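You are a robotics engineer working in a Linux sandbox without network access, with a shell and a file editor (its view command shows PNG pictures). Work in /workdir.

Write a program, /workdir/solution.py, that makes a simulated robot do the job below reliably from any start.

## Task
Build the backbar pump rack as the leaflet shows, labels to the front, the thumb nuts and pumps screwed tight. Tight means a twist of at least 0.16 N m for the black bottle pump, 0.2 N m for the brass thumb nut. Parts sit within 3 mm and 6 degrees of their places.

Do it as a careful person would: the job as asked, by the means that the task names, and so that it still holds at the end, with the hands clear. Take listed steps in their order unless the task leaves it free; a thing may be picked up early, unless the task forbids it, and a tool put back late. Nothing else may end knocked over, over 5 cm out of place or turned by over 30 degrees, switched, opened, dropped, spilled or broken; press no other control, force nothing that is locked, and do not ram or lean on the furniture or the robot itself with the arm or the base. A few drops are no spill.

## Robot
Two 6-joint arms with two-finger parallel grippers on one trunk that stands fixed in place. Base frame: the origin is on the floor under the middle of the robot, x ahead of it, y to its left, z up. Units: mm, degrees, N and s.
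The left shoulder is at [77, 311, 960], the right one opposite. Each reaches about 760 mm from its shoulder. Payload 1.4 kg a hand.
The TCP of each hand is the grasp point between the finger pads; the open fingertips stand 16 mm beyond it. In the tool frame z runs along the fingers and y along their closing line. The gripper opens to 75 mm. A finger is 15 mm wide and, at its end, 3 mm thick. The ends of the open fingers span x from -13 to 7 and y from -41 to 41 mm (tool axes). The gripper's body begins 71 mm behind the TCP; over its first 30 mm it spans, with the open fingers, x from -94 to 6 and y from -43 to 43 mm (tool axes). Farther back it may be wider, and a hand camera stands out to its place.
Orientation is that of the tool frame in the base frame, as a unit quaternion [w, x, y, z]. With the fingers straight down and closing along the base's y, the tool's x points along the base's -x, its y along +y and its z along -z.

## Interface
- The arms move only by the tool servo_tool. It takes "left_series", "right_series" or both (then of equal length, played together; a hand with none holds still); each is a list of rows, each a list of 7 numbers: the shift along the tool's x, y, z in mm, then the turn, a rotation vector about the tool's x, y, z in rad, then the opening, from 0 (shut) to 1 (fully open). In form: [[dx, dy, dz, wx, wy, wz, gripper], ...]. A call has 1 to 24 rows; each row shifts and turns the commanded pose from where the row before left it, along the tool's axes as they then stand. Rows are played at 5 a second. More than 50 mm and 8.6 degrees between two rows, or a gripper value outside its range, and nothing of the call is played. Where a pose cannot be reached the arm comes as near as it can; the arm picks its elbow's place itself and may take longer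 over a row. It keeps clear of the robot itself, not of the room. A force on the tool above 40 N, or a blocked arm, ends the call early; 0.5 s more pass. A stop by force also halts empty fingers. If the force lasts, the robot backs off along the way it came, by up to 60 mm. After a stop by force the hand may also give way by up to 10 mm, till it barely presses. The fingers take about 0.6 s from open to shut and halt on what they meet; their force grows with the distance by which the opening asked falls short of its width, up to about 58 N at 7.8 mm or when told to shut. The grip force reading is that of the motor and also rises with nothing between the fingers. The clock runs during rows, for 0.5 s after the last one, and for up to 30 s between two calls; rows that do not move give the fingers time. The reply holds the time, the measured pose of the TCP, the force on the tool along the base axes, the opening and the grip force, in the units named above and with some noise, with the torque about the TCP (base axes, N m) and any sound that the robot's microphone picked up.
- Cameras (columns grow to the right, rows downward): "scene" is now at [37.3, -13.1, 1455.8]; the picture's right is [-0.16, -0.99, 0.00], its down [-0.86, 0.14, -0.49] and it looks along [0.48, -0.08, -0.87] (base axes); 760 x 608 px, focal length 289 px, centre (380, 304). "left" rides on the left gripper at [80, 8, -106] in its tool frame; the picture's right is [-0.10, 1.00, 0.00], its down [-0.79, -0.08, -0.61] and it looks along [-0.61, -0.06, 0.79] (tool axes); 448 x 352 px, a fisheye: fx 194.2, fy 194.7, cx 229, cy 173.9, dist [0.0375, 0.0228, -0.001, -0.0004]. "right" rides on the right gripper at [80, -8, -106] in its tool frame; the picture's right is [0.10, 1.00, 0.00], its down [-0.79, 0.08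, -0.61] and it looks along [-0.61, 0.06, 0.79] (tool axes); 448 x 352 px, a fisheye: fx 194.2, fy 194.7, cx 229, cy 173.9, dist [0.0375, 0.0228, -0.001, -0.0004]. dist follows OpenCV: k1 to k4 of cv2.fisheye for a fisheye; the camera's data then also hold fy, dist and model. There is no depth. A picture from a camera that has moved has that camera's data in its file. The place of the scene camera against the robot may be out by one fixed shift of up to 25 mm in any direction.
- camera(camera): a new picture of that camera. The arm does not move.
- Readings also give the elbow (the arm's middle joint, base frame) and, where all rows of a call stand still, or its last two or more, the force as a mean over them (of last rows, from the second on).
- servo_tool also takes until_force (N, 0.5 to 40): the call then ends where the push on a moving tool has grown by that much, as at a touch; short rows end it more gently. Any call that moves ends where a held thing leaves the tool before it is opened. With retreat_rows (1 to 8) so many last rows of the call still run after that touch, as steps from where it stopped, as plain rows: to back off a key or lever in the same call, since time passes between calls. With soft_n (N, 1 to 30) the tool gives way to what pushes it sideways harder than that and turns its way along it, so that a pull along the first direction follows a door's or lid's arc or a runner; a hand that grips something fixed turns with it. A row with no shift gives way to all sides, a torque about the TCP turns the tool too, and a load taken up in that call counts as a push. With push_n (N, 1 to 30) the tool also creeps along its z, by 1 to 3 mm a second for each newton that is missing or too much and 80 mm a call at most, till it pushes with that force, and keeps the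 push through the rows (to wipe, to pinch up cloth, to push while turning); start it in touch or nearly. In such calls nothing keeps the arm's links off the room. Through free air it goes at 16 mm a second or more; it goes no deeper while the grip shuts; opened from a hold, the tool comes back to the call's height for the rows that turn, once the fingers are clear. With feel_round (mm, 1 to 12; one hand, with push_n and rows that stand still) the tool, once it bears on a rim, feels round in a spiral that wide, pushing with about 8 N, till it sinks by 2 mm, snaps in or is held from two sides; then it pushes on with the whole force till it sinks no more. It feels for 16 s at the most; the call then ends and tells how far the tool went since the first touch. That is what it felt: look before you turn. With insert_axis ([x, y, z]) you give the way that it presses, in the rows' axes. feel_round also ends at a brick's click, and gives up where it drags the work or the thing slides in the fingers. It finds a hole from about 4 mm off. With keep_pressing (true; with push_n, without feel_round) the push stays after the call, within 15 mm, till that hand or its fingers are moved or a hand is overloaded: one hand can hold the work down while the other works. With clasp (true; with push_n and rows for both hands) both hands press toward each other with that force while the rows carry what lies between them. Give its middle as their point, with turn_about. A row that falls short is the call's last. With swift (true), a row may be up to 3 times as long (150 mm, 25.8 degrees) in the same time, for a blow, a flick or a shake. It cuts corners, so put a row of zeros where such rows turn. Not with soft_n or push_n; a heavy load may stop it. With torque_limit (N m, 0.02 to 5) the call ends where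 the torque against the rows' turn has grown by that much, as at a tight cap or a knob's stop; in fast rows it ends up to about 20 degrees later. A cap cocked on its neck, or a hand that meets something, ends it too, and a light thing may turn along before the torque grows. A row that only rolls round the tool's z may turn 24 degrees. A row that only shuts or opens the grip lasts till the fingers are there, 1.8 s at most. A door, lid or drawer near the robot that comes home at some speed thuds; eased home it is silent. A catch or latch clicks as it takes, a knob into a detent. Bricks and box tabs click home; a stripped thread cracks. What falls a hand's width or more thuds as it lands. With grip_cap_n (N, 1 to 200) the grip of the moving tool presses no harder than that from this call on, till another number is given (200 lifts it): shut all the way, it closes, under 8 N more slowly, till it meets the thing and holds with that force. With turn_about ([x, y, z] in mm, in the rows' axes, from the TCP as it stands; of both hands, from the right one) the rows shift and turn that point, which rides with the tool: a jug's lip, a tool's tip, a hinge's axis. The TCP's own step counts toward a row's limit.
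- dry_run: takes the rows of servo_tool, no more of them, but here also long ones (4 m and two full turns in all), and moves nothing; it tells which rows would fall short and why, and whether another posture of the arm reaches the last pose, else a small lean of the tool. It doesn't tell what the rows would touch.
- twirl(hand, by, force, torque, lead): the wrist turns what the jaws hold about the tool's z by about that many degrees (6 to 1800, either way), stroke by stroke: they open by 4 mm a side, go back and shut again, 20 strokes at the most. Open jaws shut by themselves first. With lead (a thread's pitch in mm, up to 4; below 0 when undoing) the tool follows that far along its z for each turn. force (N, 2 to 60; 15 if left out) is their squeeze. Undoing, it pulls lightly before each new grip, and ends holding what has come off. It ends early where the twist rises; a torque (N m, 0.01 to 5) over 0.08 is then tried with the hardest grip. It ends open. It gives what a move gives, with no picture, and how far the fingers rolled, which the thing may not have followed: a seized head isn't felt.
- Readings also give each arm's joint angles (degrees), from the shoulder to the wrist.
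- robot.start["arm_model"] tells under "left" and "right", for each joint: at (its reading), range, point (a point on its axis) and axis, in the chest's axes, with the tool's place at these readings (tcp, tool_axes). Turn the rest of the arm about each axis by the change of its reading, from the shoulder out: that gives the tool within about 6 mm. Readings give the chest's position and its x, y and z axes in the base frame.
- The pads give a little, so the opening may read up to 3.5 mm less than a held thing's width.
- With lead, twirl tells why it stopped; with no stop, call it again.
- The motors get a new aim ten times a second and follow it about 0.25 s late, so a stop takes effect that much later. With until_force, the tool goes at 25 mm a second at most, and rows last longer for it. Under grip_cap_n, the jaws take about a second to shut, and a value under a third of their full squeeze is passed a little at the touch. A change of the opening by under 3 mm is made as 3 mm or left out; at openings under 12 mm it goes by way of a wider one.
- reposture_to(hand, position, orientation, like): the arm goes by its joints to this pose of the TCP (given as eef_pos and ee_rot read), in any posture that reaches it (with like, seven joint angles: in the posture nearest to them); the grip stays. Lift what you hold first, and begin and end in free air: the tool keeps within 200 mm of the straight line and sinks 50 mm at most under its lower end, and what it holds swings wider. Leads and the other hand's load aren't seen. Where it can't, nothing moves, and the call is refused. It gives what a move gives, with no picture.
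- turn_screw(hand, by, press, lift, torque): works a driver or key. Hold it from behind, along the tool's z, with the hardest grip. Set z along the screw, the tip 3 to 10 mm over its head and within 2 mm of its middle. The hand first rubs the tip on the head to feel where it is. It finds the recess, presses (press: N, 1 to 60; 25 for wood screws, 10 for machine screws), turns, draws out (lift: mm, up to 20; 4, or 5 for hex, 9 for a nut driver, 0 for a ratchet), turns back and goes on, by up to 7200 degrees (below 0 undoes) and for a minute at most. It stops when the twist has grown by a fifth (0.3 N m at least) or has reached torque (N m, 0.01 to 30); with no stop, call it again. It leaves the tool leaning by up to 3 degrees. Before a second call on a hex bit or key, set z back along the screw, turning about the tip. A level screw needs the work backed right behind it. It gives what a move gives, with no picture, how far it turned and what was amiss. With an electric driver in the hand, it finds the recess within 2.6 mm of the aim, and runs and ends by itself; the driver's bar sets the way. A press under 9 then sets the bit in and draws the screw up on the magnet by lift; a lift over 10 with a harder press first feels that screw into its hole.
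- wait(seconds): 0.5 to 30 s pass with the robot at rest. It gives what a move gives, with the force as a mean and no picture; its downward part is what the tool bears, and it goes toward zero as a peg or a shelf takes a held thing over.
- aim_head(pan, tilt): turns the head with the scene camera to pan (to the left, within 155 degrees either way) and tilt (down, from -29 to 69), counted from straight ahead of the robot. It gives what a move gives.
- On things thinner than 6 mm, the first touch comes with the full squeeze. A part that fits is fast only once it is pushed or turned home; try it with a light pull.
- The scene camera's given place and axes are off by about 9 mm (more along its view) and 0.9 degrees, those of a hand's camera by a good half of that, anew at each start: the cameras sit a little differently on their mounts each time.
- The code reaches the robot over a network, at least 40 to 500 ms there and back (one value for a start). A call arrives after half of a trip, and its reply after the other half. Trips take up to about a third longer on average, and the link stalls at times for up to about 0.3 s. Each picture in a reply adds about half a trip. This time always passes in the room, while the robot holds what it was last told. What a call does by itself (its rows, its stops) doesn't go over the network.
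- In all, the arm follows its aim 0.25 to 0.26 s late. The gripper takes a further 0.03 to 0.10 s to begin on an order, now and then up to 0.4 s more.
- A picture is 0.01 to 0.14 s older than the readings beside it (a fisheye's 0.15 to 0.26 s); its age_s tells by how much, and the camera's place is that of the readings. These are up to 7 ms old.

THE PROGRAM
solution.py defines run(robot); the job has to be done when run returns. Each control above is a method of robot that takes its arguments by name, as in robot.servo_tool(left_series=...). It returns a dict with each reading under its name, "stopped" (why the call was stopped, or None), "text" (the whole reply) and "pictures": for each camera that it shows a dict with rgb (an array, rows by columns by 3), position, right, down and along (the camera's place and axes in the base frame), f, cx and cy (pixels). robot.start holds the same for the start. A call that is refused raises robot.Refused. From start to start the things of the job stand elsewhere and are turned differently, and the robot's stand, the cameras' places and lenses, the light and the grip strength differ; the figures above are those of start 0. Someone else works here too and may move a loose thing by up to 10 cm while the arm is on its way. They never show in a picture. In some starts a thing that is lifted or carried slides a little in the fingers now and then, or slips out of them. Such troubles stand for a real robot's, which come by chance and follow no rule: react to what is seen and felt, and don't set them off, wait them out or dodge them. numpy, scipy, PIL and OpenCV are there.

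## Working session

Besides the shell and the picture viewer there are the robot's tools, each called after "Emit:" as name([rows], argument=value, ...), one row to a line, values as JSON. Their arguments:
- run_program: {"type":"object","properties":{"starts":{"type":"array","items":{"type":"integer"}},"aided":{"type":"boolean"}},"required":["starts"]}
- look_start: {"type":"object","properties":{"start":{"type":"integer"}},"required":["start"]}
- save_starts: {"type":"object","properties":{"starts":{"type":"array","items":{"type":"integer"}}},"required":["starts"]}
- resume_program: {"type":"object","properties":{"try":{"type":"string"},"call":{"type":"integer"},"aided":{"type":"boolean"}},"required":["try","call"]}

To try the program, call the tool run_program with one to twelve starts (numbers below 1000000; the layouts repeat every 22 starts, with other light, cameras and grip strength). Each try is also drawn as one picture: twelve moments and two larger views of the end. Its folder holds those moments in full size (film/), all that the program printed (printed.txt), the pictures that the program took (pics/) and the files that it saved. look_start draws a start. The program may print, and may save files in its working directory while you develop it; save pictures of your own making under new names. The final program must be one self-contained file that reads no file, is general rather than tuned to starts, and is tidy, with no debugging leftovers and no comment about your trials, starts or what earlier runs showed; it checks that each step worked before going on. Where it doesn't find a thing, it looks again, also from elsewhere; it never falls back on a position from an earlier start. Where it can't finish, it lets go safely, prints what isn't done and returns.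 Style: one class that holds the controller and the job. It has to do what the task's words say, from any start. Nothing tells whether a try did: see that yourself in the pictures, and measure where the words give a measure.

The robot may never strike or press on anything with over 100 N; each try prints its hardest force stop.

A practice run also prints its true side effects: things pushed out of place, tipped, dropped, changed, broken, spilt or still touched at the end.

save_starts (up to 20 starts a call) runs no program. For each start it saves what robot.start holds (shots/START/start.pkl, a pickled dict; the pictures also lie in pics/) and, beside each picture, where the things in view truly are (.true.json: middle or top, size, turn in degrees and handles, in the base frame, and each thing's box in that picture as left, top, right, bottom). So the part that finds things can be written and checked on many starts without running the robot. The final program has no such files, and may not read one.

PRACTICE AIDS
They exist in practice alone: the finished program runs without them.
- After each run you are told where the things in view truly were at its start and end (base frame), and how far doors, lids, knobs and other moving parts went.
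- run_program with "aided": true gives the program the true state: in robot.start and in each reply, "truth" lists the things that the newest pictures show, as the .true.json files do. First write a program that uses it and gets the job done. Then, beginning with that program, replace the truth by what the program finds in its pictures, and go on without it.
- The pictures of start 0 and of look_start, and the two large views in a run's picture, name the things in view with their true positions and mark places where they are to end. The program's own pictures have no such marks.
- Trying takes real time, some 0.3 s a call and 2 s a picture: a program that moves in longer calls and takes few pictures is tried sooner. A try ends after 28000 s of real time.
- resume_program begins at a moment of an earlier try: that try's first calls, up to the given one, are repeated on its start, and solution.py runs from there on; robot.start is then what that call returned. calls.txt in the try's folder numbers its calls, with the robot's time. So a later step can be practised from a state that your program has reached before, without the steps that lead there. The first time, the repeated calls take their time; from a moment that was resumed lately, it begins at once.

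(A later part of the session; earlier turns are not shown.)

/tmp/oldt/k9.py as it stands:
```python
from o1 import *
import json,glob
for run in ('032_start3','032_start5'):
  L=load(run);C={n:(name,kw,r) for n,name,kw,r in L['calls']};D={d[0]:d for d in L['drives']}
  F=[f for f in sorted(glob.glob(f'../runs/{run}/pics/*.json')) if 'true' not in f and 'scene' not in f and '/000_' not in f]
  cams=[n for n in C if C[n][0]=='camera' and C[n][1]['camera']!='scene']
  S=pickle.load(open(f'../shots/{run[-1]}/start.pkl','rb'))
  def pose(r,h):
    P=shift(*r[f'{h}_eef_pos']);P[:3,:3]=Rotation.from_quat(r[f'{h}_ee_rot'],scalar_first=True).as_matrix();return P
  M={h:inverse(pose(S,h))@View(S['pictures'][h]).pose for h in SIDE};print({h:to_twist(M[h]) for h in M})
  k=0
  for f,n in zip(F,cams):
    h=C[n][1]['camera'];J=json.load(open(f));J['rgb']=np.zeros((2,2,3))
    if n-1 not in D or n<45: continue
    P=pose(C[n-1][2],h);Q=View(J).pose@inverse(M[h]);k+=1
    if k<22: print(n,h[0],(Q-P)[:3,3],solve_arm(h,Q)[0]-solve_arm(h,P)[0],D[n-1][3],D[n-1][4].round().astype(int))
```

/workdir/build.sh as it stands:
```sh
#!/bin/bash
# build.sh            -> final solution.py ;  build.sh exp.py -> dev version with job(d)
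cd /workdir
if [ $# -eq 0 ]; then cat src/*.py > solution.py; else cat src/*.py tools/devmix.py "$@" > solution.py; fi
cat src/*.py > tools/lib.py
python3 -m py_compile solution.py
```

```bash
cd /workdir; sed -n 260,480p src/70_handling.py; cat src/72_relays.py
```

```text
            self.move_part(hand, shift(z=9.5) @ twisted, 3.5, free=False)
            rise = (self.carried(hand) - twisted)[2, 3]
            self.say("pulled", rise, self.reply[f"{hand}_ft_force"])
            if rise < 5:
                return True
        self.move_part(hand, shift(z=14) @ twisted, 4)
        self.move_part(hand, shift(z=14) @ start)
        return False

    def lower(self, hand, goal):
        """Lowers the held part from the mouth of its place; tells whether it gets to its seat."""
        stalls, fall = 0, self.held[hand].how.fall
        for _ in range(18):
            off = (self.carried(hand) - goal)[:3, 3]
            aim = shift(*off[:2] / 2, max(off[2] - 9, -3)) @ goal
            if stalls:
                self.wiggle(hand, aim)
            else:
                self.move_part(hand, aim, 2, free=False)
            left = (self.carried(hand) - goal)[2, 3]
            self.say("lowered", to_twist(inverse(goal) @ self.carried(hand)), self.trailing(hand))
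            stalls = (stalls + 1) * (left > off[2] - 1.5)
            if left < 1.2 or stalls > 2 * (left > fall):
                break
        return left < fall and np.linalg.norm((self.carried(hand) - goal)[:2, 3]) < 3 + fall / 2

    def release(self, hand):
        """Opens the fingers, once the arm has stopped pushing or pulling, so that it doesn't spring away."""
        held = self.held[hand]
        self.drive(hand, [self.joints(hand)], free=False)
        held.pose, self.parts[held.name], self.held[hand] = self.carried(hand), held, None
        self.set_opening(hand, held.opening)

    def withdraw(self, hand):
        self.glide(hand, shift(z=6) @ self.tool(hand) @ shift(z=-30), 8)

    def place_of(self, part):
        """Where a part belongs; one that has taken its thread is as far up as it still has to go."""
        return self.parts[part.host].pose @ part.seat @ flat_pose(0, 0, max(part.to_go, 0) / 360 * part.how.pitch, part.to_go)

    def put(self, hand):
        """Carries the held part to its place, and sets it in."""
        held, how = self.held[hand], self.held[hand].how

        def over(height):
            return shift(z=how.depth + how.over + height) @ self.place_of(held) @ inverse(held.pose)

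        for aside in (how.aside, 65, 130):
            station = shift(-aside) @ over(how.tail + 12 if how.tail else 24)
            seen = apply(inverse(station @ self.mount[hand]), self.place_of(held)[:3, 3])
            if -seen[1] < 0.85 * seen[2]:
                break
        self.travel(hand, station)
        self.sight(hand, held.host)
        if aside:
            self.travel(hand, over(how.tail + 12 if how.tail else 22))
        for height in (how.tail + 6, how.tail - 20, 12) if how.tail else (12,):
            self.glide(hand, over(height), 6)
        self.enter(hand)

    def seated(self, name, views):
        """Whether the views show a part that was let go in its place."""
        part = self.parts[name]
        place = part.pose = self.place_of(part)
        seen = self.match([name], views, (0.7, 0.7, 1.5, 0.7, 0.7, 0.7), (2, 2, 4, 2.5, 2.5, 3))
        self.say("print", print_shown(part, views, self.blockers(name)))
        return (seen and np.linalg.norm((part.pose - place)[:3, 3]) < 4 and lean_of(part.pose) < 5
                and print_shown(part, views, self.blockers(name)) >= 0)

    def lift_clear(self, hand, enough=9):
        """Lifts the hand straight up till it is clear of everything, as far as the arm reaches and nothing is in the way."""
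        poses = shift(z=np.arange(0, 141, 5.0)) @ self.tool(hand)
        joints, spare = self.reach(hand, poses)
        gaps = clearance(self.riding(hand), poses, self.obstacles(hand), enough)
        count = 1 + np.cumprod((spare[1:] > 0) & (gaps[1:] > min(gaps[0], 3) - 3)).sum()
        self.drive(hand, joints[:gaps[:count].argmax() + 1])

    def set_down(self, hand, pose):
        """Leaves the held part where it comes to rest at a pose; only a pump that is to stand has a hole to find."""
        held = self.held[hand]
        how = held.how = HANDLING[kind_of(held.name)].relay
        held.seat, height = None, how.rise(pose)
        self.travel(hand, shift(z=max(height, 25) + 4) @ pose @ inverse(held.pose))
        with contextlib.suppress(Trouble):
            self.check_grip(hand, self.look(hand))
        for spot in landing_spots(how)[6:13]:
            self.hover(hand, shift(*spot, max(height - 14, 11)) @ pose, 0.8)
            if self.lower(hand, shift(*spot) @ pose) or not (how.tail and upright(pose)):
                self.release(hand)
                held.pose = shift(*(held.pose - pose)[:2, 3]) @ pose
                return self.withdraw(hand)
            self.move_part(hand, shift(z=max(height, 25)) @ pose, 5)
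        raise Trouble(f"the {held.name} can't be set down")

    # -------------------------------------------------------------- screwing

    def free_opening(self, name):
        """The opening at which the fingers pass all round a part."""
        return round(2 * np.linalg.norm(self.parts[name].shape.skin[:, :2], axis=1).max() + 10)

    def sweep(self, name, place):
        """The hand and the grips, from first to last, of the best clockwise stroke round a place."""
        how, others, axis = HANDLING[kind_of(name)], self.others(name), shift(*place[:3, 3])
        wide, narrow = (Part("gripper", gripper_shape(w, 3), np.eye(4)) for w in (self.free_opening(name), round(how.widths[0] + 12)))
        best, top = None, -np.inf
        for hand, row in itertools.product(SIDE, np.flatnonzero(TILTS >= 25)):
            grips = how.grips[row::len(TILTS)][::-1]
            poses = axis @ grips
            joints, spare = self.reach(hand, np.stack([poses, shift(z=12) @ poses], 1))
            good = (spare.min(1) > 12) & (np.abs(joints[:, 0, 4] - 90) < 68)
            good[good] = clearance([wide], RAISED @ poses[good], others) > 2.5
            good[good] = clearance([narrow], shift(z=3) @ poses[good], others) > 2.5
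            good[good] = [self.arm_gap(hand, q, others) > 3 for q in joints[good, 0]]
            runs = ndimage.label(good)[0]
            run = np.flatnonzero(good & (runs == np.argmax(np.bincount(runs, good))))
            run = run[max(len(run) - 19, 0) // 2:][:19]
            if len(run) < 4:
                continue
            worth = (len(run) - 6 * np.exp(-spare[run, 0].min() / 25) - row / 10
                     - 2 * self.staleness(f"turning {name}", hand, grips[run]).mean())
            if how.tail:  # a stroke has to take the nozzle past a finger, and one has to be left at the end
                worth += (2 * min(len(run) - 1 - np.ptp(nozzle_zone(grips[0])) / STEP, 4)
                          + 2 * min(len(run) - 1 - first_grip(poses[run], place), 4) - 0.5 * len(run))
            if worth > top:
                best, top = (hand, grips[run]), worth
                self.report = np.array([len(run), spare[run].min(), len(run) - 1 - np.ptp(nozzle_zone(grips[0])) / STEP, len(run) - 1 - first_grip(poses[run], place)])
        if best is None:
            raise Trouble(f"no room to turn the {name}")
        return best

    def circle(self, hand, poses, index, wide, narrow=None):
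        """Opens the fingers and takes them round a part to one of some poses; with narrow they come down there to grip."""
        now = np.argmax(poses[:, :3, 2] @ self.tool(hand)[:3, 2])
        steps = np.linspace(now, index, (abs(index - now) + 3) // 2).round().astype(int)
        rows = [(self.joints(hand), opening) for opening in (0, self.gap(hand) + 10) if self.opening[hand] == 0]
        rows += [(joints, wide) for joints in self.reach(hand, RAISED @ poses[steps])[0]]
        if narrow:
            rows += zip(self.reach(hand, shift(z=np.array([3, 0])) @ poses[index])[0], (wide, narrow))
        path, openings = zip(*rows)
        self.drive(hand, np.array(path), openings=openings, swift=True)

    def twist(self, hand, poses, how):
        """Turns what the fingers have closed on as the poses turn; gives the angle, and whether it met its torque."""
        start = self.tool(hand)
        poses = shift(*-start[:3, 1] * apply(inverse(start) @ poses[0], PAD)[1]) @ poses
        sink = shift(z=-how.pitch * STEP / 360 * np.arange(1, len(poses)))
        try:
            self.follow(hand, sink @ poses[1:] @ inverse(poses[0]) @ start, free=False, torque_limit=how.torque)
            stopped = self.reply[f"{hand}_wrist_torque"][2] > how.torque + 0.1
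            self.say("turned", self.trailing(hand), self.reply[f"{hand}_wrist_torque"], self.reply[f"{hand}_ft_force"], self.gap(hand))
        except Stopped as stop:
            stopped = "torque" in str(stop) or "left the tool" in str(stop)
            if not stopped:
                raise
        return max(-wrap(yaw_of(self.tool(hand) @ inverse(start))) - 5 * stopped, 0), stopped

    def screw(self, name):
        """Turns a part that has taken its thread, stroke by stroke, till it has twice met its torque at the thread's end."""
        part, how = self.parts[name], HANDLING[kind_of(name)]
        hand, grips = self.sweep(name, self.parts[part.host].pose @ part.seat)
        self.tried.append(Plan(f"turning {name}", hand, grips[len(grips) // 2], *[None] * 4))
        self.say("sweep", hand, self.report, wrap(yaw_of(grips[0]) + 180), 180 - lean_of(grips[0]))

        def ring():
            part.pose = self.place_of(part)
            return shift(*part.pose[:3, 3]) @ grips

        front, opening, width = np.abs(grips[:, 1, 2]).argmin(), self.free_opening(name), how.widths[0]
        self.use(hand)
        self.opening[hand] = opening
        self.travel(hand, RAISED @ ring()[front] @ shift(z=-32))
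        self.glide(hand, RAISED @ ring()[front], 5)
        stops = misses = 0
        for count in range(int(2 * how.turns * 360 / STEP / (len(grips) - 1)) + 10):
            if stops or misses or count % 3 == 0 or how.tail and part.to_go < 200:
                if count:
                    self.circle(hand, ring(), front, opening)
                view = self.sight(hand, part.host)
                if how.tail:
                    ring()
                    reckoned = part.pose
                    self.match([name], [view], (0.5, 0.5, 0.7, 0, 0, 14 if stops or misses else 5))
                    part.to_go += yaw_of(inverse(reckoned) @ part.pose)
            poses = ring()
            if stops >= 2 and part.to_go < (25 if how.tail else 450):
                self.mark(f"{name} tight", hand=hand, grips=grips)
                return self.withdraw(hand)
            if stops == 4:
                break
            first = first_grip(poses, part.pose) if how.tail else 0
            self.circle(hand, poses, first, opening, width + 12)
            self.settle(hand, poses[first], PAD, 2.5)
            self.set_opening(hand, 0, grip_cap_n=how.force)
            self.say("stroke", count, first, (self.tool(hand) - poses[first])[:3, 3], part.to_go, self.gap(hand), self.tru(name), self.tru("rack"))
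            misses = (misses + 1) * (not width - 4.5 < self.gap(hand) < width + 1)
            if misses >= 3 and self.gap(hand) < width:
                self.built.remove(name)
                self.lost[name] = self.parts.pop(name).pose
                raise Trouble(f"the {name} is not on its thread")
            if misses == 0 or misses > 1 and self.gap(hand) > width:
                angle = 45 if stops else max(part.to_go, 0) + 105 / how.pitch
                angle, stopped = self.twist(hand, poses[first:][:int(angle / STEP) + 1], how)
                self.say("stroke turned", angle, stopped)
                part.to_go, stops = part.to_go - angle, (stops + 1) * stopped
        raise Trouble(f"the {name} doesn't get tight")

    def mark(self, name, **values):
        pass

    def judge(self, hand):
        pass

    # -------------------------------------------------------------- leaving a part for a new grip

    def room_round(self, name):
        return room_field(self.others(name), (*self.area[0] - 100, 0), (*self.area[1] + 100, 200), 12)

    def free_spots(self, name):
        """Some spots on the table, well apart, with much room round them and near a shoulder."""
        low, high = self.area + [[20], [-20]]
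        spots = grid(np.arange(low[0], high[0], 15), np.arange(low[1], high[1], 15), 0)
        planes = np.concatenate([part.planes() for part in self.others(name)])
        room = np.min([((spots + z * Z) @ planes[..., :3].transpose(0, 2, 1) - planes[:, None, :, 3]).max(2).min(0) for z in (4, 16, 100)], 0)
        away = np.min([np.linalg.norm(spots - apply(self.base[hand], shoulder(hand)) * [1, 1, 0], axis=1) for hand in SIDE], 0)
        worth, chosen = np.where(room > 24, np.minimum(room, 90) - np.abs(away - 400) / 5, -np.inf), []
        while len(chosen) < 12 and np.isfinite(worth.max()):
            chosen.append(spots[worth.argmax()])
            worth[np.linalg.norm(spots - chosen[-1], axis=1) < 65] = -np.inf
        return [shift(*spot) for spot in chosen]

    def rest_poses(self, name, rests, room):
        """Poses in which a part could be left with room round it; a pump stands only in a hole of the stand."""
        how, poses = HANDLING[kind_of(name)], []
        spots = self.free_spots(name) + [self.parts["rack"].pose @ shift(PAN_X, y, BASE_TOP) for y in (-45, 0, 45)]
        holes = [self.parts["stand"].pose @ shift(x * STAND_PITCH, 0, STAND_TOP) for x in (-1, 0, 1)]
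        for rest in rests:
            body = how.shape.skin[apply(rest, how.shape.skin)[:, 2] > -1]
            for spot in holes if how.tail and upright(rest) else spots:
                turned = spot @ turn(2, ROUND[::4]) @ rest
                points = apply(shift(z=12) @ turned, body)
                on_table = np.all((points[..., :2] > self.area[0] - 20) & (points[..., :2] < self.area[1] + 20), (1, 2))
                poses += list(turned[on_table & (np.minimum(room.at(points), room.at(points - 8 * Z) + 7).min(1) > 7.5)])
        return np.reshape(poses, (-1, 4, 4))

    def rough_ease(self, poses, how, room):
        """For each pose of a part, each hand and each grip, about how well the hand gets there; -inf where it doesn't."""
        ease = np.full((len(poses), len(SIDE), len(how.grips)), -np.inf, np.float32)
        skins = apply(how.grips, np.array([gripper_shape(round(opening), 2).skin for opening in how.openings])).astype(np.float32)
        above_table = {}
        for (i, pose), (j, hand) in itertools.product(enumerate(poses), enumerate(SIDE)):
            rest = pose[2].round(3).tobytes()
            if rest not in above_table:
                above_table[rest] = np.flatnonzero(how.from_above(pose) & (skins @ pose[2, :3] + pose[2, 3] > -1.5).all(1))
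            rows = above_table[rest]
            tools = pose @ how.grips[rows]
            worth = self.ease(hand, np.stack([tools, shift(z=15) @ tools @ shift(z=-25), shift(z=how.rise(pose)) @ tools], 1), [0])[0]
            rows, worth = rows[np.isfinite(worth)], worth[np.isfinite(worth)]
            points = apply(pose, skins[rows])
            gap = np.minimum(room.at(points), points[..., 2] - 2).min(1)
            worth += room.at(points + 7 * Z).min(1).clip(None, 8) / 2 - 4 - GRAZING_COST * (gap < -1.5)
            ease[i, j, rows[gap > -4.5]] = worth[gap > -4.5]
        return ease

    def plan_relay(self, parts, goals, how, direct):
        """A plan that leaves one of some like parts where it is easiest to get on to a goal, and that pose.

        What each pose is worth is reckoned roughly, from the goals backward over up to three more relays.
        """
        relay, best, top = how.relay, None, direct.worth + 6 if direct else -np.inf
        for part in parts:
            room = self.room_round(part.name)
            stops = self.rest_poses(part.name, how.rests[:1] if upright(part.pose) else how.rests[how.topples:], room)
            ready = upright(stops) | (not how.stands)
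            worth, there = np.full(len(stops), -np.inf), self.rough_ease(stops, relay, room)
            last = self.rough_ease(shift(z=how.depth) @ goals, how, room).max(0) - how.penalties + 10
            worth[ready] = (self.rough_ease(stops[ready], how, room) + last).max((1, 2))
            for _ in range(3 * bool(len(stops))):
                onward = (there + worth[:, None, None]).max(0) - relay.penalties - RELAY_COST
                worth = np.maximum(worth, (there + onward).max((1, 2)))
            here = self.rough_ease([part.pose], relay, room) - relay.penalties - [self.staleness(part.name, hand, relay.grips) for hand in SIDE]
            total, found = worth + (there + here).max((1, 2)) / 2, 0
            for k in [k for k in np.argsort(-total)[:40] if np.isfinite(total[k])]:
                first = found < 6 and self.plan([part], stops[[k]], relay)
                if first:
                    second = ready[k] and self.plan([Part(part.name, part.shape, stops[k])], goals, how)
                    value = max(second.worth if second else -np.inf, worth[k] - RELAY_COST) + min(first.worth, 4) / 2 - 2
                    found += 1
                    if value > top:
                        best, top = (first, stops[k]), value
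        self.say("relay", top, best and to_twist(best[1]))
        return best

    def plan_rescue(self, part):
        """A plan that takes a part out of a tight spot and lets go of it, turned as it is, where there is room; and that pose."""
        relay, room, points = HANDLING[kind_of(part.name)].relay, self.room_round(part.name), apply(part.pose, part.shape.skin)
        stops = self.rest_poses(part.name, [shift(*-points.mean(0)[:2], 6 - points[:, 2].min()) @ part.pose], room)
        ease = (self.rough_ease(stops, relay, room) + self.rough_ease([part.pose], relay, room)).max((1, 2))
        ease += np.minimum(np.linalg.norm(apply(stops, part.shape.skin).mean(1) - points.mean(0), axis=1), 80) / 4
        plans = ((self.plan([part], stops[[k]], relay), stops[k]) for k in np.argsort(-ease)[:12] if np.isfinite(ease[k]))
        return next((pair for pair in plans if pair[0]), None)

    def put_away(self, hand):
        """Puts what the hand holds back where it stood, or else leaves it wherever that is easiest."""
        held, room = self.held[hand], self.room_round(None)
        how = copy.copy(HANDLING[kind_of(held.name)].relay)
        how.grips, how.openings, how.closing = inverse(held.pose)[None], [held.opening], np.ones(1, bool)
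        poses = np.r_[[held.source], self.rest_poses(held.name, how.rests, room)]
        worth = self.rough_ease(poses, how, room)[:, list(SIDE).index(hand), 0] + 8 * upright(poses)
        worth[0] += 6 if lean_of(held.source) < 3 else -10
        self.set_down(hand, poses[worth.argmax()])
```

```bash
cd /workdir; cat src/75_recovery.py src/80_job.py; cat tools/devmix.py tools/full1.py tools/drop2.py
```

```text
    # -------------------------------------------------------------- finding a part again

    def search_box(self, name, views, low, high, cell):
        """Fields over a box that tell where a part's colours show and where there is room for it."""
        shape, known = SHAPES[name.rstrip(" 123")], [part for part in self.others(name) if part.shape.colour]
        fields = {s.colour: colour_field(views, s.colour, known, low, high, cell) for s in (shape, shape.trim) if s}
        room = fields["room"] = room_field(known, np.subtract(low, 12), high, 30)
        room.values = np.minimum(room.values, room.points[..., 2])
        return shape, fields

    def trace(self, name, views, last):
        """The pose round a last one at which a long, flat part has most of its edges in the views, and what share."""
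        shape, blockers, spot, trials = SHAPES[name], self.blockers(name), last[:3, 3] * [1, 1, 0], []
        views = sorted((v for v in views if v.inside(v.project(spot), 30) and not hidden(spot[None], v.pose[:3, 3], v.blind)[0]),
                       key=lambda view: np.linalg.norm(view.pose[:3, 3] - spot))[:4]
        for x, y, yaw in np.random.default_rng(0).normal(size=(200, 3)) * [45, 45, 20]:
            part = Part(name, shape, shift(x, y) @ flat_pose(*spot[:2], 12, yaw_of(last) + yaw))
            for spread, rounds in (((14, 20, 7, 4, 5, 5), 2), ((3, 4, 2, 1, 1, 1), 1)):
                (share,), (count,), _ = fit([([part], part.pose, spread)], [part], views, blockers, rounds)
            trials.append((share * np.sqrt(count), part.pose, share))
        return max(trials, key=lambda trial: trial[0])[1:]

    def sightings(self, name, views, last):
        """A few poses, far apart, at which the views suggest a part; first those round its last pose."""
        (low, high), near = self.area + [[-50, -200], [100, 200]], last[:2, 3]
        if name in ("keeper", "pan", "grate"):
            pose, share = self.trace(name, views, last)
            if share > 0.55:
                yield pose
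        for reach in (190, 1000):
            shape, fields = self.search_box(name, views, (*np.maximum(low, near - reach), -4), (*np.minimum(high, near + reach), 165), 4)
            field = fields[shape.colour]
            for _ in range(2):
                score, pose = likely_poses(shape, fields, SIX_WAYS, 2)[0]
                self.say("sighting", name, score, to_twist(pose))
                if score > 0.08:
                    yield pose
                field.values[room_field([Part(name, shape, pose)], field.low, field.points[-1, -1, -1] + 1, 20).values < 20] = 0.1

    def identify(self, name, views):
        """Finds how a part lies near where it is thought to be; tells whether the views bear that out."""
        part, blockers = self.parts[name], self.blockers(name)
        inner, planes = shell(part.shape)[0], np.concatenate([p.planes() for p in blockers])
        spot, size = apply(part.pose, inner.mean(0)), np.linalg.norm(part.shape.skin - inner.mean(0), axis=1).max()

        def flaws(view):
            covered = hidden(apply(part.pose, inner), view.pose[:3, 3], np.r_[planes, view.blind], own=True).mean()
            return abs(np.log(np.linalg.norm(view.pose[:3, 3] - spot) / (1.5 * size + 70))) + 2 * covered

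        views = sorted((view for view in views if view.inside(view.project(spot))), key=flaws)[:9]
        shape, fields = self.search_box(name, views, np.maximum(spot - size - 20, (-1e3, -1e3, -2)), spot + size + 20, 2 + (size > 60))
        swing, pivot = 140 / np.hypot(*np.ptp(shape.skin, axis=0)[[[1, 0, 0], [2, 2, 1]]]), shift(*shape.bounds[0].mean(0))

        def trial(pose):
            pieces = [Part(name, s, pose) for s in (shape, shape.trim) if s]
            for spread in (2.5, 1):
                loose = (pieces, pieces[0].pose @ shift(*inner.mean(0)), spread * np.r_[1, 1, 1, swing])
                share, count, _ = fit([loose], pieces, views[:5], blockers, 2)
            share, score = share @ count / max(count.sum(), 10), contrast(shape, fields, pieces[0].pose[None])[0]
            skin = apply(pieces[0].pose, shape.skin)
            resting = ramp(skin[:, 2].min(), -12, -4) * (1 - 0.4 * ramp(abs(min(skin[:, 2].min(), depth_in(skin, planes[:-1]))), 1.5, 4))
            return resting * share * np.sqrt(count.sum() * (max(score, 0) + 0.1)), share, score, pieces[0].pose

        def ranked(poses):
            return sorted(map(trial, poses), key=lambda found: -found[0])

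        self.first = trials = ranked([part.pose] + [pose for _, pose in likely_poses(shape, fields, SIX_WAYS, 3)[:12]])
        alike = pivot @ turn(0, np.array([0, 180]))[:, None] @ turn(2, np.array([0, 90])) @ inverse(pivot)
        self.trials = trials = ranked(pose for found in trials[:3] for pose in found[3] @ alike.reshape(-1, 4, 4))
        _, share, score, pose = trials[0]
        self.say("identified", name, share, score, to_twist(pose))
        if share > 0.6 or share > 0.33 + size / 1500 and score > 0.1:
            part.pose = pose
            self.orient(part, views)
            return True
        return False

    def orient(self, part, views):
        """Settles what an outline leaves open: which way a nozzle or a print faces, and whether the part lies flat."""
        how = HANDLING[kind_of(part.name)]
        if how.tail:
            self.find_turn(part, views[:5], np.arange(0, 360, 22.5))
        self.find_print(part, views)
        rest = max(np.r_[how.rests, SIX_WAYS], key=lambda rest: rest[2, :3] @ part.pose[2, :3])
        middle, tip = shift(*apply(part.pose, shell(part.shape)[0].mean(0))), np.cross(part.pose[:3, :3] @ rest[2, :3], Z)
        if np.linalg.norm(tip) * np.ptp(part.shape.skin, axis=0).max() < 2.5:
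            part.pose = middle @ from_twist(np.r_[0, 0, 0, np.degrees(tip)]) @ inverse(middle) @ part.pose
        part.pose = shift(z=-min(apply(part.pose, part.shape.skin)[:, 2].min(), 0)) @ part.pose

    def inspect(self, name, views):
        """Takes close views of where a part is thought to be, and identifies it in these and some others."""
        part, close = self.parts[name], []
        spot = apply(part.pose, shell(part.shape)[0].mean(0))
        for hand in sorted(SIDE, key=lambda hand: np.linalg.norm(apply(self.base[hand], shoulder(hand)) - spot)):
            toward = spot - apply(self.base[hand], shoulder(hand))
            pose = shift(*spot[:2], max(spot[2], 25) + 15) @ pointing(np.degrees(np.arctan2(toward[1], toward[0])), 35)
            self.use(hand)
            self.opening[hand] = OPEN
            for station in self.viewpoints(hand, name, pose):
                with contextlib.suppress(Trouble):
                    close.append(self.look_from(hand, station))
            if len(close) > 2:
                break
        views += close
        return self.identify(name, views)

    def search(self, name, views):
        """Looks for a lost part, however it may lie, where it was last known and wherever its colours show."""
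        shape, last = SHAPES[name.rstrip(" 123")], self.lost[name]
        stood = [part.pose for part in [self.parts.pop(name, None)] if part]
        for pose in itertools.chain(stood, self.sightings(name, views, last)):
            self.parts[name] = Part(name, shape, pose)
            if self.inspect(name, views):
                del self.lost[name]
                self.wanted = None if self.wanted == name else self.wanted
                return
            del self.parts[name]

    # -------------------------------------------------------------- the job

    def fetch(self, names, host, seats):
        """Picks one of some like parts up by a grip that suits a seat, if need be after leaving it elsewhere for a new grip."""
        how, goals = HANDLING[kind_of(names[0])], self.parts[host].pose @ seats
        for relays in range(6):
            parts = [self.parts[name] for name in names if name in self.parts]
            if not parts:
                raise Trouble(f"the {names[0]} is not in sight")
            parts = [part for part in parts if lean_of(part.pose) > 8] or parts
            plan = self.plan([part for part in parts if upright(part.pose) or not how.stands], goals, how)
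            poor = plan is None or plan.worth < (-3 if how.stands else -12) - 3 * relays
            relay = poor and self.plan_relay(parts, goals, how, plan)
            relay = relay or not plan and self.plan_rescue(parts[0])
            if not relay:
                break
            first, spot = relay
            names, fallen = [first.name], not upright(self.parts[first.name].pose)
            self.take(first)
            self.set_down(first.hand, spot)
            if fallen and not self.inspect(first.name, []):
                raise Trouble(f"the {first.name} is not where it was left")
        if relay or plan is None:
            raise Trouble(f"no grip takes the {names[0]} to its place")
        self.take(plan)
        self.held[plan.hand].host, self.held[plan.hand].seat = host, seats[plan.goal]
        return plan.hand

    def place(self, hand, seat):
        """Sets the held part in its place and lets go of it."""
        part = self.held[hand]
        self.put(hand)
        self.release(hand)
        part.seat, part.to_go = seat, max(360 * part.how.turns - FIRST_TWIST, 0)
        self.built.append(part.name)
        self.withdraw(hand)
        if not part.how.torque:
            part.pose = self.place_of(part)
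            if not self.seated(part.name, [self.sight(hand, part.host)]):
                raise Trouble(f"the {part.name} doesn't sit in its place")

    def build(self, names, host, seats):
        """One step of the leaflet. After a trouble it goes on with a part that is still held well, or else looks the table over."""
        names, how = [name for name in names if name not in self.built], HANDLING[kind_of(names[0])]
        for attempt in range(10):
            try:
                hand = next((h for h in SIDE if attempt % 2 and self.holds(h) and self.held[h].seat is not None and not self.has_slid(h)), None)
                if hand:
                    self.lift_clear(hand)
                elif attempt:
                    self.recover(names, attempt)
                if not any(name in self.built for name in names):
                    self.place(hand or self.fetch(names, host, seats), seats[0])
                if how.torque:
                    self.screw(self.built[-1])
                return
            except Trouble as trouble:
                self.say("TROUBLE", trouble)
                self.mark(f"trouble {len(self.built)} {attempt}")
                last = trouble
        raise last

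    def free_hand(self, hand):
        """Puts away what the hand still holds, and parks it."""
        held = self.held[hand]
        if self.holds(hand):
            self.lift_clear(hand)
            self.put_away(hand)
        elif np.abs(self.joints(hand) - PARKED).max() > 6:
            if held:
                self.lost[held.name], self.held[hand] = self.carried(hand), None
            if self.opening[hand] == 0:
                self.drive(hand, [self.joints(hand)] * 2, False, openings=[0, min(self.gap(hand) + 14, OPEN)])
            here, behind = clearance(self.riding(hand), self.tool(hand) @ shift(z=np.array([0, -30])), self.obstacles(hand))
            if here < 12 and behind > min(here, 5) - 2:
                with contextlib.suppress(Trouble):
                    self.withdraw(hand)
        self.opening[hand] = self.gap(hand)
        self.park(hand)

    def find_again(self, names, views):
        """Looks for a part that has been moved but still stands; the other parts named have gone with it."""
        part, riders = self.parts[names[0]], [self.parts.pop(name) for name in names[1:]]
        for height, reach in itertools.product((part.pose[2, 3], 0), (140, 260)):
            with contextlib.suppress(Trouble):
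                self.find(part.name, views, height, part.pose[:2, 3], (reach, reach), least=0.06)
                break
        for rider in riders:
            rider.pose, self.parts[rider.name] = self.parts[part.name].pose @ inverse(part.pose) @ rider.pose, rider
        return self.parts[part.name] is not part

    def recover(self, names, attempt):
        """Frees the hands and finds everything anew; the named parts are those of the step that is under way."""
        for hand in SIDE:
            self.free_hand(hand)
        views = [view for hand in SIDE for view in self.take_tour(hand, 8 * (attempt % 3 - 1))]
        if not self.match(self.built, views, (3, 3, 1, 0.1, 0.1, 1), (12, 12, 1, 0.1, 0.1, 5), least=0.45):
            self.find_again(self.built, views)
        self.match(["holder"], views, (2, 2, 0.5, 0, 0, 1.5), (15, 15, 0.5, 0, 0, 8))
        for name in names:
            if name in self.built and not self.parts[name].how.torque and not self.seated(name, views):
                self.built.remove(name)
        for name in [n for n in self.parts if n not in self.built and any(kind in n for kind in HANDLING)]:
            if not (self.match([name], views, (2, 2, 1, 0.2, 0.2, 2)) or not self.lost and self.find_again([name], views)):
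                self.lost[name] = self.parts[name].pose
        for name in sorted(self.lost, key=lambda name: list(HANDLING).index(kind_of(name))):
            self.search(name, views)
        if self.wanted in self.parts and self.wanted not in self.built:
            self.inspect(self.wanted, views)

    def run(self):
        steps, trouble = assembly_steps(), None
        try:
            self.survey()
            while steps:
                self.build(*steps[0])
                del steps[0]
        except Trouble as error:
            trouble = error
        for hand, _ in itertools.product(SIDE if self.parts else (), range(2)):
            with contextlib.suppress(Trouble):
                self.free_hand(hand)
        if trouble:
            print(f"Stopped: {trouble}. Not done: {', '.join(names[0].rstrip(' 1') for names, _, _ in steps)}.")
        else:
            print("The rack is built.")


def run(robot):
    RackBuilder(robot).run()


import pickle, time, traceback, os, glob
np.set_printoptions(precision=2, suppress=True, linewidth=170)
class Spy:
    """dev only: records every call"""
    def __init__(s, robot):
        s.r=robot; s.start=robot.start; s.Refused=robot.Refused; s.n=0; s.calls=[]; s.truth=robot.start.get('truth'); s.t=0
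    def __getattr__(s, name):
        def f(**kw):
            r=getattr(s.r,name)(**kw); s.n+=1
            if r.get('truth'): s.truth=r['truth']
            s.t=r.get('time_s',s.t)
            s.calls.append((s.n,name,kw,{k:v for k,v in r.items() if k not in('pictures','text','truth')}))
            extra=[l[:200] for l in r['text'].split('\n') if name!='camera' and l.strip() and not l.startswith(('time_s','left_','right_','chest','head pan')) and 'joints allow' not in l]
            if r.get('stopped') or extra: log('   [call',s.n,'stopped:',r.get('stopped'),extra,']')
            return r
        return f
LOG=[None];T0=time.time()
def log(*a):
    if LOG[0] is None: LOG[0]=open('log.txt','w')
    print(*[x.round(2) if isinstance(x,np.ndarray) else round(float(x),2) if isinstance(x,(float,np.floating)) else x for x in a],file=LOG[0],flush=True)
def slim(v):
    return {k:(cv2.imencode('.png',x)[1] if k=='rgb' else copy.deepcopy(x)) for k,x in v.__dict__.items()}
def fat(d):
    v=View.__new__(View);v.__dict__.update(d);v.rgb=cv2.imdecode(d['rgb'],1);return v
class Dev(RackBuilder):
    def __init__(s, robot):
        s.views=[]; s.marks={}; s.drives=[]; s.live=[]; spy=Spy(robot)
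        if 'left' not in (spy.start.get('pictures') or {}) or 'right' not in spy.start['pictures']:
            old=pickle.load(open('/workdir/shots/0/start.pkl','rb'));spy.start={**old,**spy.start,'pictures':old['pictures']}
        super().__init__(spy)
    def look(s, *a, **k):
        v=super().look(*a, **k); s.note(v); return v
    def note(s,v):
        v.call=s.robot.n; v.truth=s.robot.truth; s.views.append(slim(v)); s.live.append(v) if not s.parts else None
    def note_drive(s,hand,path,run,side,free):
        s.drives.append((s.robot.n,hand,s.read_joints(hand),s.trailing(hand),run,side,free,s.friction[hand].edges.copy(),np.array(path),s.joints(hand),s.held[hand] and s.held[hand].name))
    def say(s,*w): log('%d %.0f'%(s.robot.n,s.robot.t),*w)
    def mark(s,name,/,**k):
        s.marks[name]=(s.robot.n,s.getstate(),k);log('MARK',name,'call',s.robot.n)
    def restore(s,run,name):
        L=pickle.load(open(f'/workdir/runs/{run}/log.pkl','rb'));n,S,k=L['marks'][name];s.setstate(S);s.robot.n=n;return k
    def true(s,name):
        return [t for t in s.robot.truth if name in t['name']]
    PEEK=False
    def truly(s,name):
        if not (s.robot.truth and s.PEEK): return ''
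        h=next((h for h in SIDE if s.held[h]),None) or max(SIDE,key=lambda h:np.abs(s.joints(h)-PARKED).max())
        s.look(h);return s.tru(name)
    MID={'nut':(0,0,6.3),'pump':(-5.6,0,-27),'bottle':(0,0,61.3),'keeper':(0,0,2.3),'pan':(0,0,7.8),'grate':(0,0,12.3),'tag':(0,0,18),'rack':(0,0,61)}
    def pick(s,name,pose):
        w=name.split();key={'nut':'thumb nut','pump':'bottle pump','keeper':'keeper','rack':'pump rack','pan':'drip pan'}.get(w[0],w[0]);kind=w[-1]
        T=[t for t in s.true(key) if kind.isdigit() or kind in t['name']]
        at=apply(inverse(s.base['left']),pose[:3,3])
        return min(T,key=lambda t:np.linalg.norm(t['centre']-at)) if T else None
    def where(s,name):
        h=next((h for h in SIDE if s.held[h] and s.held[h].name==name),None)
        return s.carried(h) if h else s.parts[name].pose
    def tru(s,name):
        if not s.robot.truth: return ''
        t=s.pick(name,s.where(name));return t and '<%d %d %d y%d t%d>'%(*t['centre'],t['yaw'],t['tilt'])
    def judge(s,hand):
        """true minus estimated place of the held part against the rack"""
        if not (s.robot.truth and s.held[hand]): return
        n=s.held[hand].name;t=s.pick(n,s.carried(hand));r=s.pick('rack',s.parts['rack'].pose)
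        if not(t and r): return
        R=flat_pose(*(r['centre']-61*Z),r['yaw']+90);e=inverse(s.parts['rack'].pose)@s.carried(hand)
        log('   ERR',n,(apply(inverse(R),t['centre'])-apply(e,s.MID[kind_of(n)])).round(1),'tilt',t['tilt'],round(lean_of(e),1),'az',round(wrap(yaw_of(s.tool(hand))+180)),'rack',r['centre'],r['yaw'])
    def inspect(s,name,views):
        ok=super().inspect(name,views);p=s.parts[name].pose
        log('INSPECT',name,ok,'at',apply(p,s.MID[kind_of(name)]).round(),'base',apply(inverse(s.base['left'])@p,s.MID[kind_of(name)]).round(),'lean',round(lean_of(p)),s.robot.truth and s.tru(name))
        return ok
    def save(s):
        pickle.dump(dict(views=[slim(v) for v in s.live]+s.views[len(s.live):],drives=s.drives,calls=s.robot.calls,state=s.getstate(),marks=s.marks),open('log.pkl','wb'))
    def getstate(s):
        st={k:x for k,x in s.__dict__.items() if k not in('robot','reply','views','live','drives','marks','parts','held','trials','first') and not callable(x)}
        st['tried']=[tuple(p) for p in s.tried]
        st['friction']={h:f.__dict__ for h,f in s.friction.items()}
        enc=lambda p:p and {**p.__dict__,'how':None,'shape':next(k for k,x in SHAPES.items() if x is p.shape)}
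        return copy.deepcopy((st,{k:enc(p) for k,p in s.parts.items()},{k:enc(p) for k,p in s.held.items()},{k:x for k,x in s.reply.items() if k not in('pictures','text')}))
    def setstate(s,S):
        def dec(d):
            if not d: return None
            p=Part.__new__(Part);p.__dict__.update(d);p.shape=SHAPES[d['shape']];p.how=next((HANDLING[k] for k in HANDLING if k in p.name),None);return p
        s.built=['rack'];fr=s.friction;s.__dict__.update(S[0]);[fr[h].__dict__.update(f) for h,f in S[0].get('friction',{}).items()];s.friction=fr;s.tried=[Plan(*p) for p in S[0].get('tried',[]) if len(p)==len(Plan._fields)];s.parts={k:dec(d) for k,d in S[1].items() if k!='table'};s.held={k:dec(d) for k,d in S[2].items()};s.reply=S[3]
import resource,re
def START():
    import json
    T=json.load(open('/workdir/tools/starts.json'));k=min(T,key=lambda k:np.linalg.norm(np.subtract(T[k],FIRST[0])))
    return int(k) if np.linalg.norm(np.subtract(T[k],FIRST[0]))<2 else -1
FIRST=[None]
def run(robot):
    FIRST[0]=robot.start['left_eef_pos']
    d=Dev(robot)
    try: job(d)
    finally: d.save(); log('cpu',time.process_time(),'robot',d.robot.t,'calls',d.robot.n,'rss',resource.getrusage(0).ru_maxrss//1000,'wall',time.time()-T0)
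CAP=2500
class Capped(BaseException): pass
_play=Dev.play
def play(d,*a,**k):
    if d.robot.t>CAP: raise Capped()
    return _play(d,*a,**k)
Dev.play=play
def job(d,first=0):
    try:
        if not d.parts: d.survey();d.mark('surveyed')
        failed=0
        for k,(names,host,seats) in enumerate(assembly_steps()):
            if k<first or host not in d.built or (k in (4,5) and 'keeper' not in d.built): continue
            log('=== STEP',k,names);d.mark(f'step {k}')
            try:
                d.build(names,host,seats);name=d.built[-1]
                log('DONE',round(d.robot.t),name,to_twist(inverse(d.parts[host].pose@seats[0])@d.parts[name].pose),d.tru(name),d.tru(host))
            except Exception as t:
                log('FAILED',t if isinstance(t,Trouble) else traceback.format_exc());failed+=1
                if failed>1: return
                try: d.recover([],0)
                except Exception as t: log('FAILED recover',traceback.format_exc());return
            d.save() if k%4==3 else 0
        for h in SIDE: d.free_hand(h)
        print('built',len(d.built)-1,'in',round(d.robot.t))
    except Capped: log('CAPPED');print('capped')
import random
CAP=1750
class Capped(BaseException): pass
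class GiveUp(BaseException): pass
_play,_put,_recover=Dev.play,Dev.put,Dev.recover
def play(d,*a,**k):
    if d.robot.t>CAP: raise Capped()
    return _play(d,*a,**k)
def put(d,hand):
    if not d.inject: return _put(d,hand)
    d.inject=False;held=d.held[hand];drive=d.drive
    def cut(h,path,*a,**k):
        del d.drive
        n=len(path);i=RND.randint(max(n//8,1),n-1);op=np.where(np.arange(n)>=i,held.width+14,0)[:min(i+3,n)]
        log('DROP',held.name,'row',i,'of',n,'at',(d.tool(h,path[i])@held.pose)[:3,3])
        try: drive(h,path[:len(op)],openings=op)
        except Trouble as t: log('  ',t)
        d.set_opening(h,held.width+14);d.set_opening(h,0)
        raise Stopped('dropped on purpose')
    d.drive=cut
    try: _put(d,hand)
    finally: d.__dict__.pop('drive',None)
def recover(d,names,attempt):
    if attempt>4: raise GiveUp()
    _recover(d,names,attempt);d.mark(f'recovered {len(d.built)} {attempt}')
Dev.play,Dev.put,Dev.recover,Dev.screw=play,put,recover,lambda d,name:None
RND=random.Random()
def steps(d,todo,drops):
    S=assembly_steps()
    for k in todo:
        names,host,seats=S[k]
        if host not in d.built or (k in (4,5) and 'keeper' not in d.built): continue
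        log('=== STEP',k,names);d.mark(f'step {k}');d.inject=k in drops
        try:
            d.build(names,host,seats);name=d.built[-1]
            log('DONE',round(d.robot.t),name,d.tru(name),d.tru(host))
        except (Exception,GiveUp) as t:
            log('FAILED',t if isinstance(t,(Trouble,GiveUp)) else traceback.format_exc())
            for h in SIDE:
                try: d.free_hand(h)
                except Exception as t: log('FAILED free',traceback.format_exc());return
            d.lost.clear();d.wanted=None
        d.save()
def job(d):
    RND.seed(round(FIRST[0][0]*1000+FIRST[0][1]*10)+SEED)
    try:
        d.survey();d.mark('surveyed')
        if START() in GROUP_B:
            Dev.take_thread=lambda d,h:True
            later=[[6],[7],[11],[12],[9,10]];RND.shuffle(later)
            steps(d,[2,1]+sum(later,[]),range(6,14))
        else: steps(d,range(6),range(6))
    except Capped: log('CAPPED')
SEED=0;GROUP_B=(1,3,7,14,16)
```

```bash
cd /workdir/tools; nproc; free -g; cat mock.py; head -20 ../v/mock_old.txt; cat k9.py; cat o1.py load.py
```

```text
2
               total        used        free      shared  buff/cache   available
Mem:               3           0           3           0           0           3
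Swap:              0           0           0
"""offline smoke test: ideal arms with a friction band, vision stubbed, random faults"""
from p1 import *
import lib,traceback
START=pickle.load(open('/workdir/shots/0/start.pkl','rb'))
class Fake:
    class Refused(Exception): pass
    def __init__(s,rng):
        s.start=START;s.rng=rng;s.t=0;s.n=0
        s.q={h:np.delete(START[f'{h}_joint angles'],2).astype(float) for h in SIDE};s.aim={h:forward(h,s.q[h]) for h in SIDE};s.gap=dict.fromkeys(SIDE,75.);s.stuck=False
    def reply(s,stopped=None):
        r=dict(text='',stopped=stopped,time_s=s.t);s.n+=1
        for h in SIDE:
            P=forward(h,s.q[h]);r.update({f'{h}_eef_pos':P[:3,3],f'{h}_ee_rot':Rotation.from_matrix(P[:3,:3]).as_quat(scalar_first=True),f'{h}_opening':s.gap[h],f'{h}_joint angles':np.insert(s.q[h],2,0),f'{h}_finger_force':0,f'{h}_ft_force':np.zeros(3),f'{h}_wrist_torque':np.zeros(3)})
        return r
    def camera(s,camera): s.t+=.4;return dict(pictures=START['pictures'])
    def reposture_to(s,hand,position,orientation):
        P=shift(*position);P[:3,:3]=Rotation.from_quat(orientation,scalar_first=True).as_matrix();s.aim[hand]=P;s.t+=1;return s.reply()
    def servo_tool(s,**k):
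        h='left' if 'left_series' in k else 'right';rows=k[h+'_series'];assert 0<len(rows)<=24;d=s.d
        fn=[f.name for f in traceback.extract_stack()];s.t+=.2*len(rows)+.7
        for r in rows:
            assert np.linalg.norm(r[:3])<=50*(3 if k.get('swift') else 1) and 0<=r[6]<=1
            s.aim[h]=s.aim[h]@from_twist(np.r_[r[:3],np.degrees(r[3:6])]);c=solve_arm(h,s.aim[h])[0]
            hold='take_thread' in fn and fn[-6]=='move_part' and s.n%5
            if not hold: s.q[h]=np.clip(s.q[h],c-FRICTION[1],c-FRICTION[0])
            if r[6]>0: s.gap[h]=75*r[6]
            elif not d.held[h]: s.gap[h]=(d.tried[-1].width or HANDLING[kind_of(d.built[-1])].widths[0]) if s.rng.random()>FAULT else 0
        if 'torque_limit' in k and d.parts[d.built[-1]].to_go<20: return s.reply('stopped by torque')
        if d.held[h] and s.rng.random()<FAULT/10: s.gap[h]=0;return s.reply('held thing left the tool')
        return s.reply()
FAULT=float(sys.argv[1])
class M(RackBuilder):
    def say(s,*w):
        if w[0] in VERB: print(s.robot.n,round(s.robot.t),*[np.round(x,1) if isinstance(x,(float,np.ndarray)) else x for x in w],flush=True)
    def tru(s,n): return ''
    def survey(s):
        d,F=layout(s.L);s.base=d.base;s.parts=d.parts;s.mark_area()
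        for h in SIDE: s.swing(h,PARKED);s.resync(h)
    def identify(s,name,views): return s.robot.rng.random()>FAULT
    def sightings(s,name,views,near): yield s.__dict__.get('old',{}).get(name,near)
    def take(s,plan): s.__dict__.setdefault('old',{})[plan.name]=s.parts[plan.name].pose;super().take(plan)
    def find(s,name,*a,**k):
        if s.robot.rng.random()<.3: raise Trouble('nf')
    def build(s,*a): super().build(*a);print('built',s.built[-1],round(s.robot.t),s.robot.n,flush=True)
lib.print_shown=lambda *a:0;lib.colour_shown=lambda *a:0
VERB=sys.argv[2].split(',')
for L in map(int,sys.argv[3:]):
    rng=np.random.default_rng(L)
    def fit(loose,parts,views,*a,**k):
        x=0.1 if rng.random()<FAULT else .8;return np.full(len(parts),x),np.full(len(parts),50),np.zeros(6)
    lib.fit=fit
    R=Fake(rng);d=R.d=M(R);d.L=L;d.run()
6 12 plan purple bottle left [ 8.3 10.  67.8 76.6] 13.0 55.0 23.0
built purple bottle 55 24
24 55 plan orange bottle left [ 7.5 10.  56.2 62.5] -14.0 60.0 23.0
built orange bottle 102 43
43 102 plan green bottle left [ 2.8 10.  35.5 40.8] -12.5 65.0 23.0
60 142 plan green bottle right [ 8.  10.  55.6 65.8] 75.0 50.0 23.0
built green bottle 189 80
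80 189 plan keeper right [-5.6  6.8 18.  27.5] 16.1 51.6 40.0
built keeper 239 99
99 239 plan nut 1 left [ 5.6  8.9 39.7 40.9] -108.0 45.0 25.5
built nut 1 509 225
225 509 plan nut 2 right [ 7.8  8.9 64.4 70.7] 9.5 45.0 25.5
built nut 2 749 323
323 749 plan pump 1 left [ 3.1  8.8 21.8 47.5] -15.0 70.0 32.0
built pump 1 931 400
400 931 plan pump 2 left [ 5.3  8.7 19.8 54.5] -7.5 60.0 32.0
built pump 2 1141 502
502 1141 plan pump 3 left [ 5.7  8.8 16.7 58.4] -7.5 50.0 32.0
built pump 3 1339 599
599 1339 plan pan right [ 0.9  3.1 57.7 60.1] 3.0 45.0 2.5
from o1 import *
import time
def quiet(d): d.say=lambda *w:print('   ',*[np.round(x,1) if isinstance(x,(float,np.ndarray,np.floating)) else x for x in w]);return d
for s,mark,step in (("32","recovered 4 1",3),("18","recovered 3 1",3),("14","recovered 3 2",7),("3","recovered 4 2",11),("41","recovered 5 1",4)):
    L=load(f'038_start{s}');d=quiet(dev(L,mark));names,host,seats=assembly_steps()[step]
    def take(plan): print('   TAKE',plan.name,plan.hand,plan.width,round(plan.worth,1));raise KeyboardInterrupt
    d.take=take;t=time.time();print(s,mark)
    try: d.fetch(names,host,seats)
    except KeyboardInterrupt: pass
    except Trouble as e: print('   ',e)
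    print('   ',round(time.time()-t))
for s,mark,g in (('16','trouble 6 0',None),('5','trouble 3 1',1)):
    L=load(f'038_start{s}');d=quiet(dev(L,mark));t=time.time();h='left'
    goal=d.tool(h,PARKED) if g is None else shift(z=34)@from_twist(np.array([-179.47,314.68,23.2,69.28,-69.28,69.28]))@inverse(d.held[h].pose)
    for e in (0,70):
        p=d.route(h,goal,e);print(s,e,p is not None and (len(p),clearance(d.riding(h),d.tool(h,p),d.obstacles(h)).round()),round(time.time()-t))
from show import *
exec(open('devmix.py').read())
def dev(L,mark=None):
    d=Dev.__new__(Dev);d.friction={h:Friction() for h in SIDE};d.setstate(L['marks'][mark][1] if mark else L['state']);return d
def over(v,parts,at,span=80,size=450,g=.7,draw=True):
    im,pj=pin(v,at,size=size,span=span);im=gamma(im,g)
    if draw:
      for p in parts:
        i,P,*_=contour(p,v,parts);dots(im,pj,P,(255,0,0),1.2)
    return im
import pickle,glob,sys
from lib import *
np.set_printoptions(precision=2,suppress=True,linewidth=170)
def load(run):
    if not run.startswith('/'): run=(glob.glob(f'/workdir/runs/{run}') or sorted(glob.glob(f'/workdir/runs/{run}*')))[-1]
    L=pickle.load(open(run+'/log.pkl','rb'));V=[]
    for d in L['views']:
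        v=View.__new__(View);v.__dict__.update(d);v.rgb=cv2.imdecode(d['rgb'],1);v.layers={};V.append(v)
    L['views']=V;return L
```

```bash
cd /workdir; ./build.sh; cd tools; export OMP_NUM_THREADS=1; (time python3 mock.py 0 plan,relay,TROUBLE 0 1 2 3 4 5 6 7 8 9 10 > ../v/mock_a.txt 2>&1 ) 2>&1 | grep real & (time python3 mock.py 0 plan,relay,TROUBLE 11 12 13 14 15 16 17 18 19 20 21 > ../v/mock_b.txt 2>&1) 2>&1 | grep real; wait; cat ../v/mock_a.txt ../v/mock_b.txt > ../v/mock_new.txt; grep -c "The rack is built" ../v/mock_new.txt; grep -E "TROUBLE|Stopped|Error|Traceback" ../v/mock_new.txt | head; grep -c plan ../v/mock_new.txt ../v/mock_old.txt; grep "built green tag" ../v/mock_new.txt | tr '\n' ';'; echo;  grep "built green tag" ../v/mock_old.txt | tr '\n' ';'
```

```text
real	5m24.187s
real	5m32.113s
22
../v/mock_new.txt:312
../v/mock_old.txt:312
built green tag 1590 697;built green tag 1454 608;built green tag 1458 621;built green tag 1469 616;built green tag 1456 627;built green tag 1526 669;built green tag 1483 639;built green tag 1538 688;built green tag 1465 616;built green tag 1481 634;built green tag 1485 630;built green tag 1530 649;built green tag 1448 611;built green tag 1511 631;built green tag 1456 614;built green tag 1522 641;built green tag 1429 605;built green tag 1495 624;built green tag 1623 783;built green tag 1496 659;built green tag 1500 657;built green tag 1478 628;
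built green tag 1581 692;built green tag 1489 629;built green tag 1453 617;built green tag 1482 624;built green tag 1478 637;built green tag 1549 679;built green tag 1446 615;built green tag 1476 652;built green tag 1476 624;built green tag 1501 649;built green tag 1497 637;built green tag 1467 615;built green tag 1512 649;built green tag 1522 638;built green tag 1474 624;built green tag 1490 626;built green tag 1464 626;built green tag 1508 631;built green tag 1653 798;built green tag 1560 695;built green tag 1493 652;built green tag 1535 664;
```

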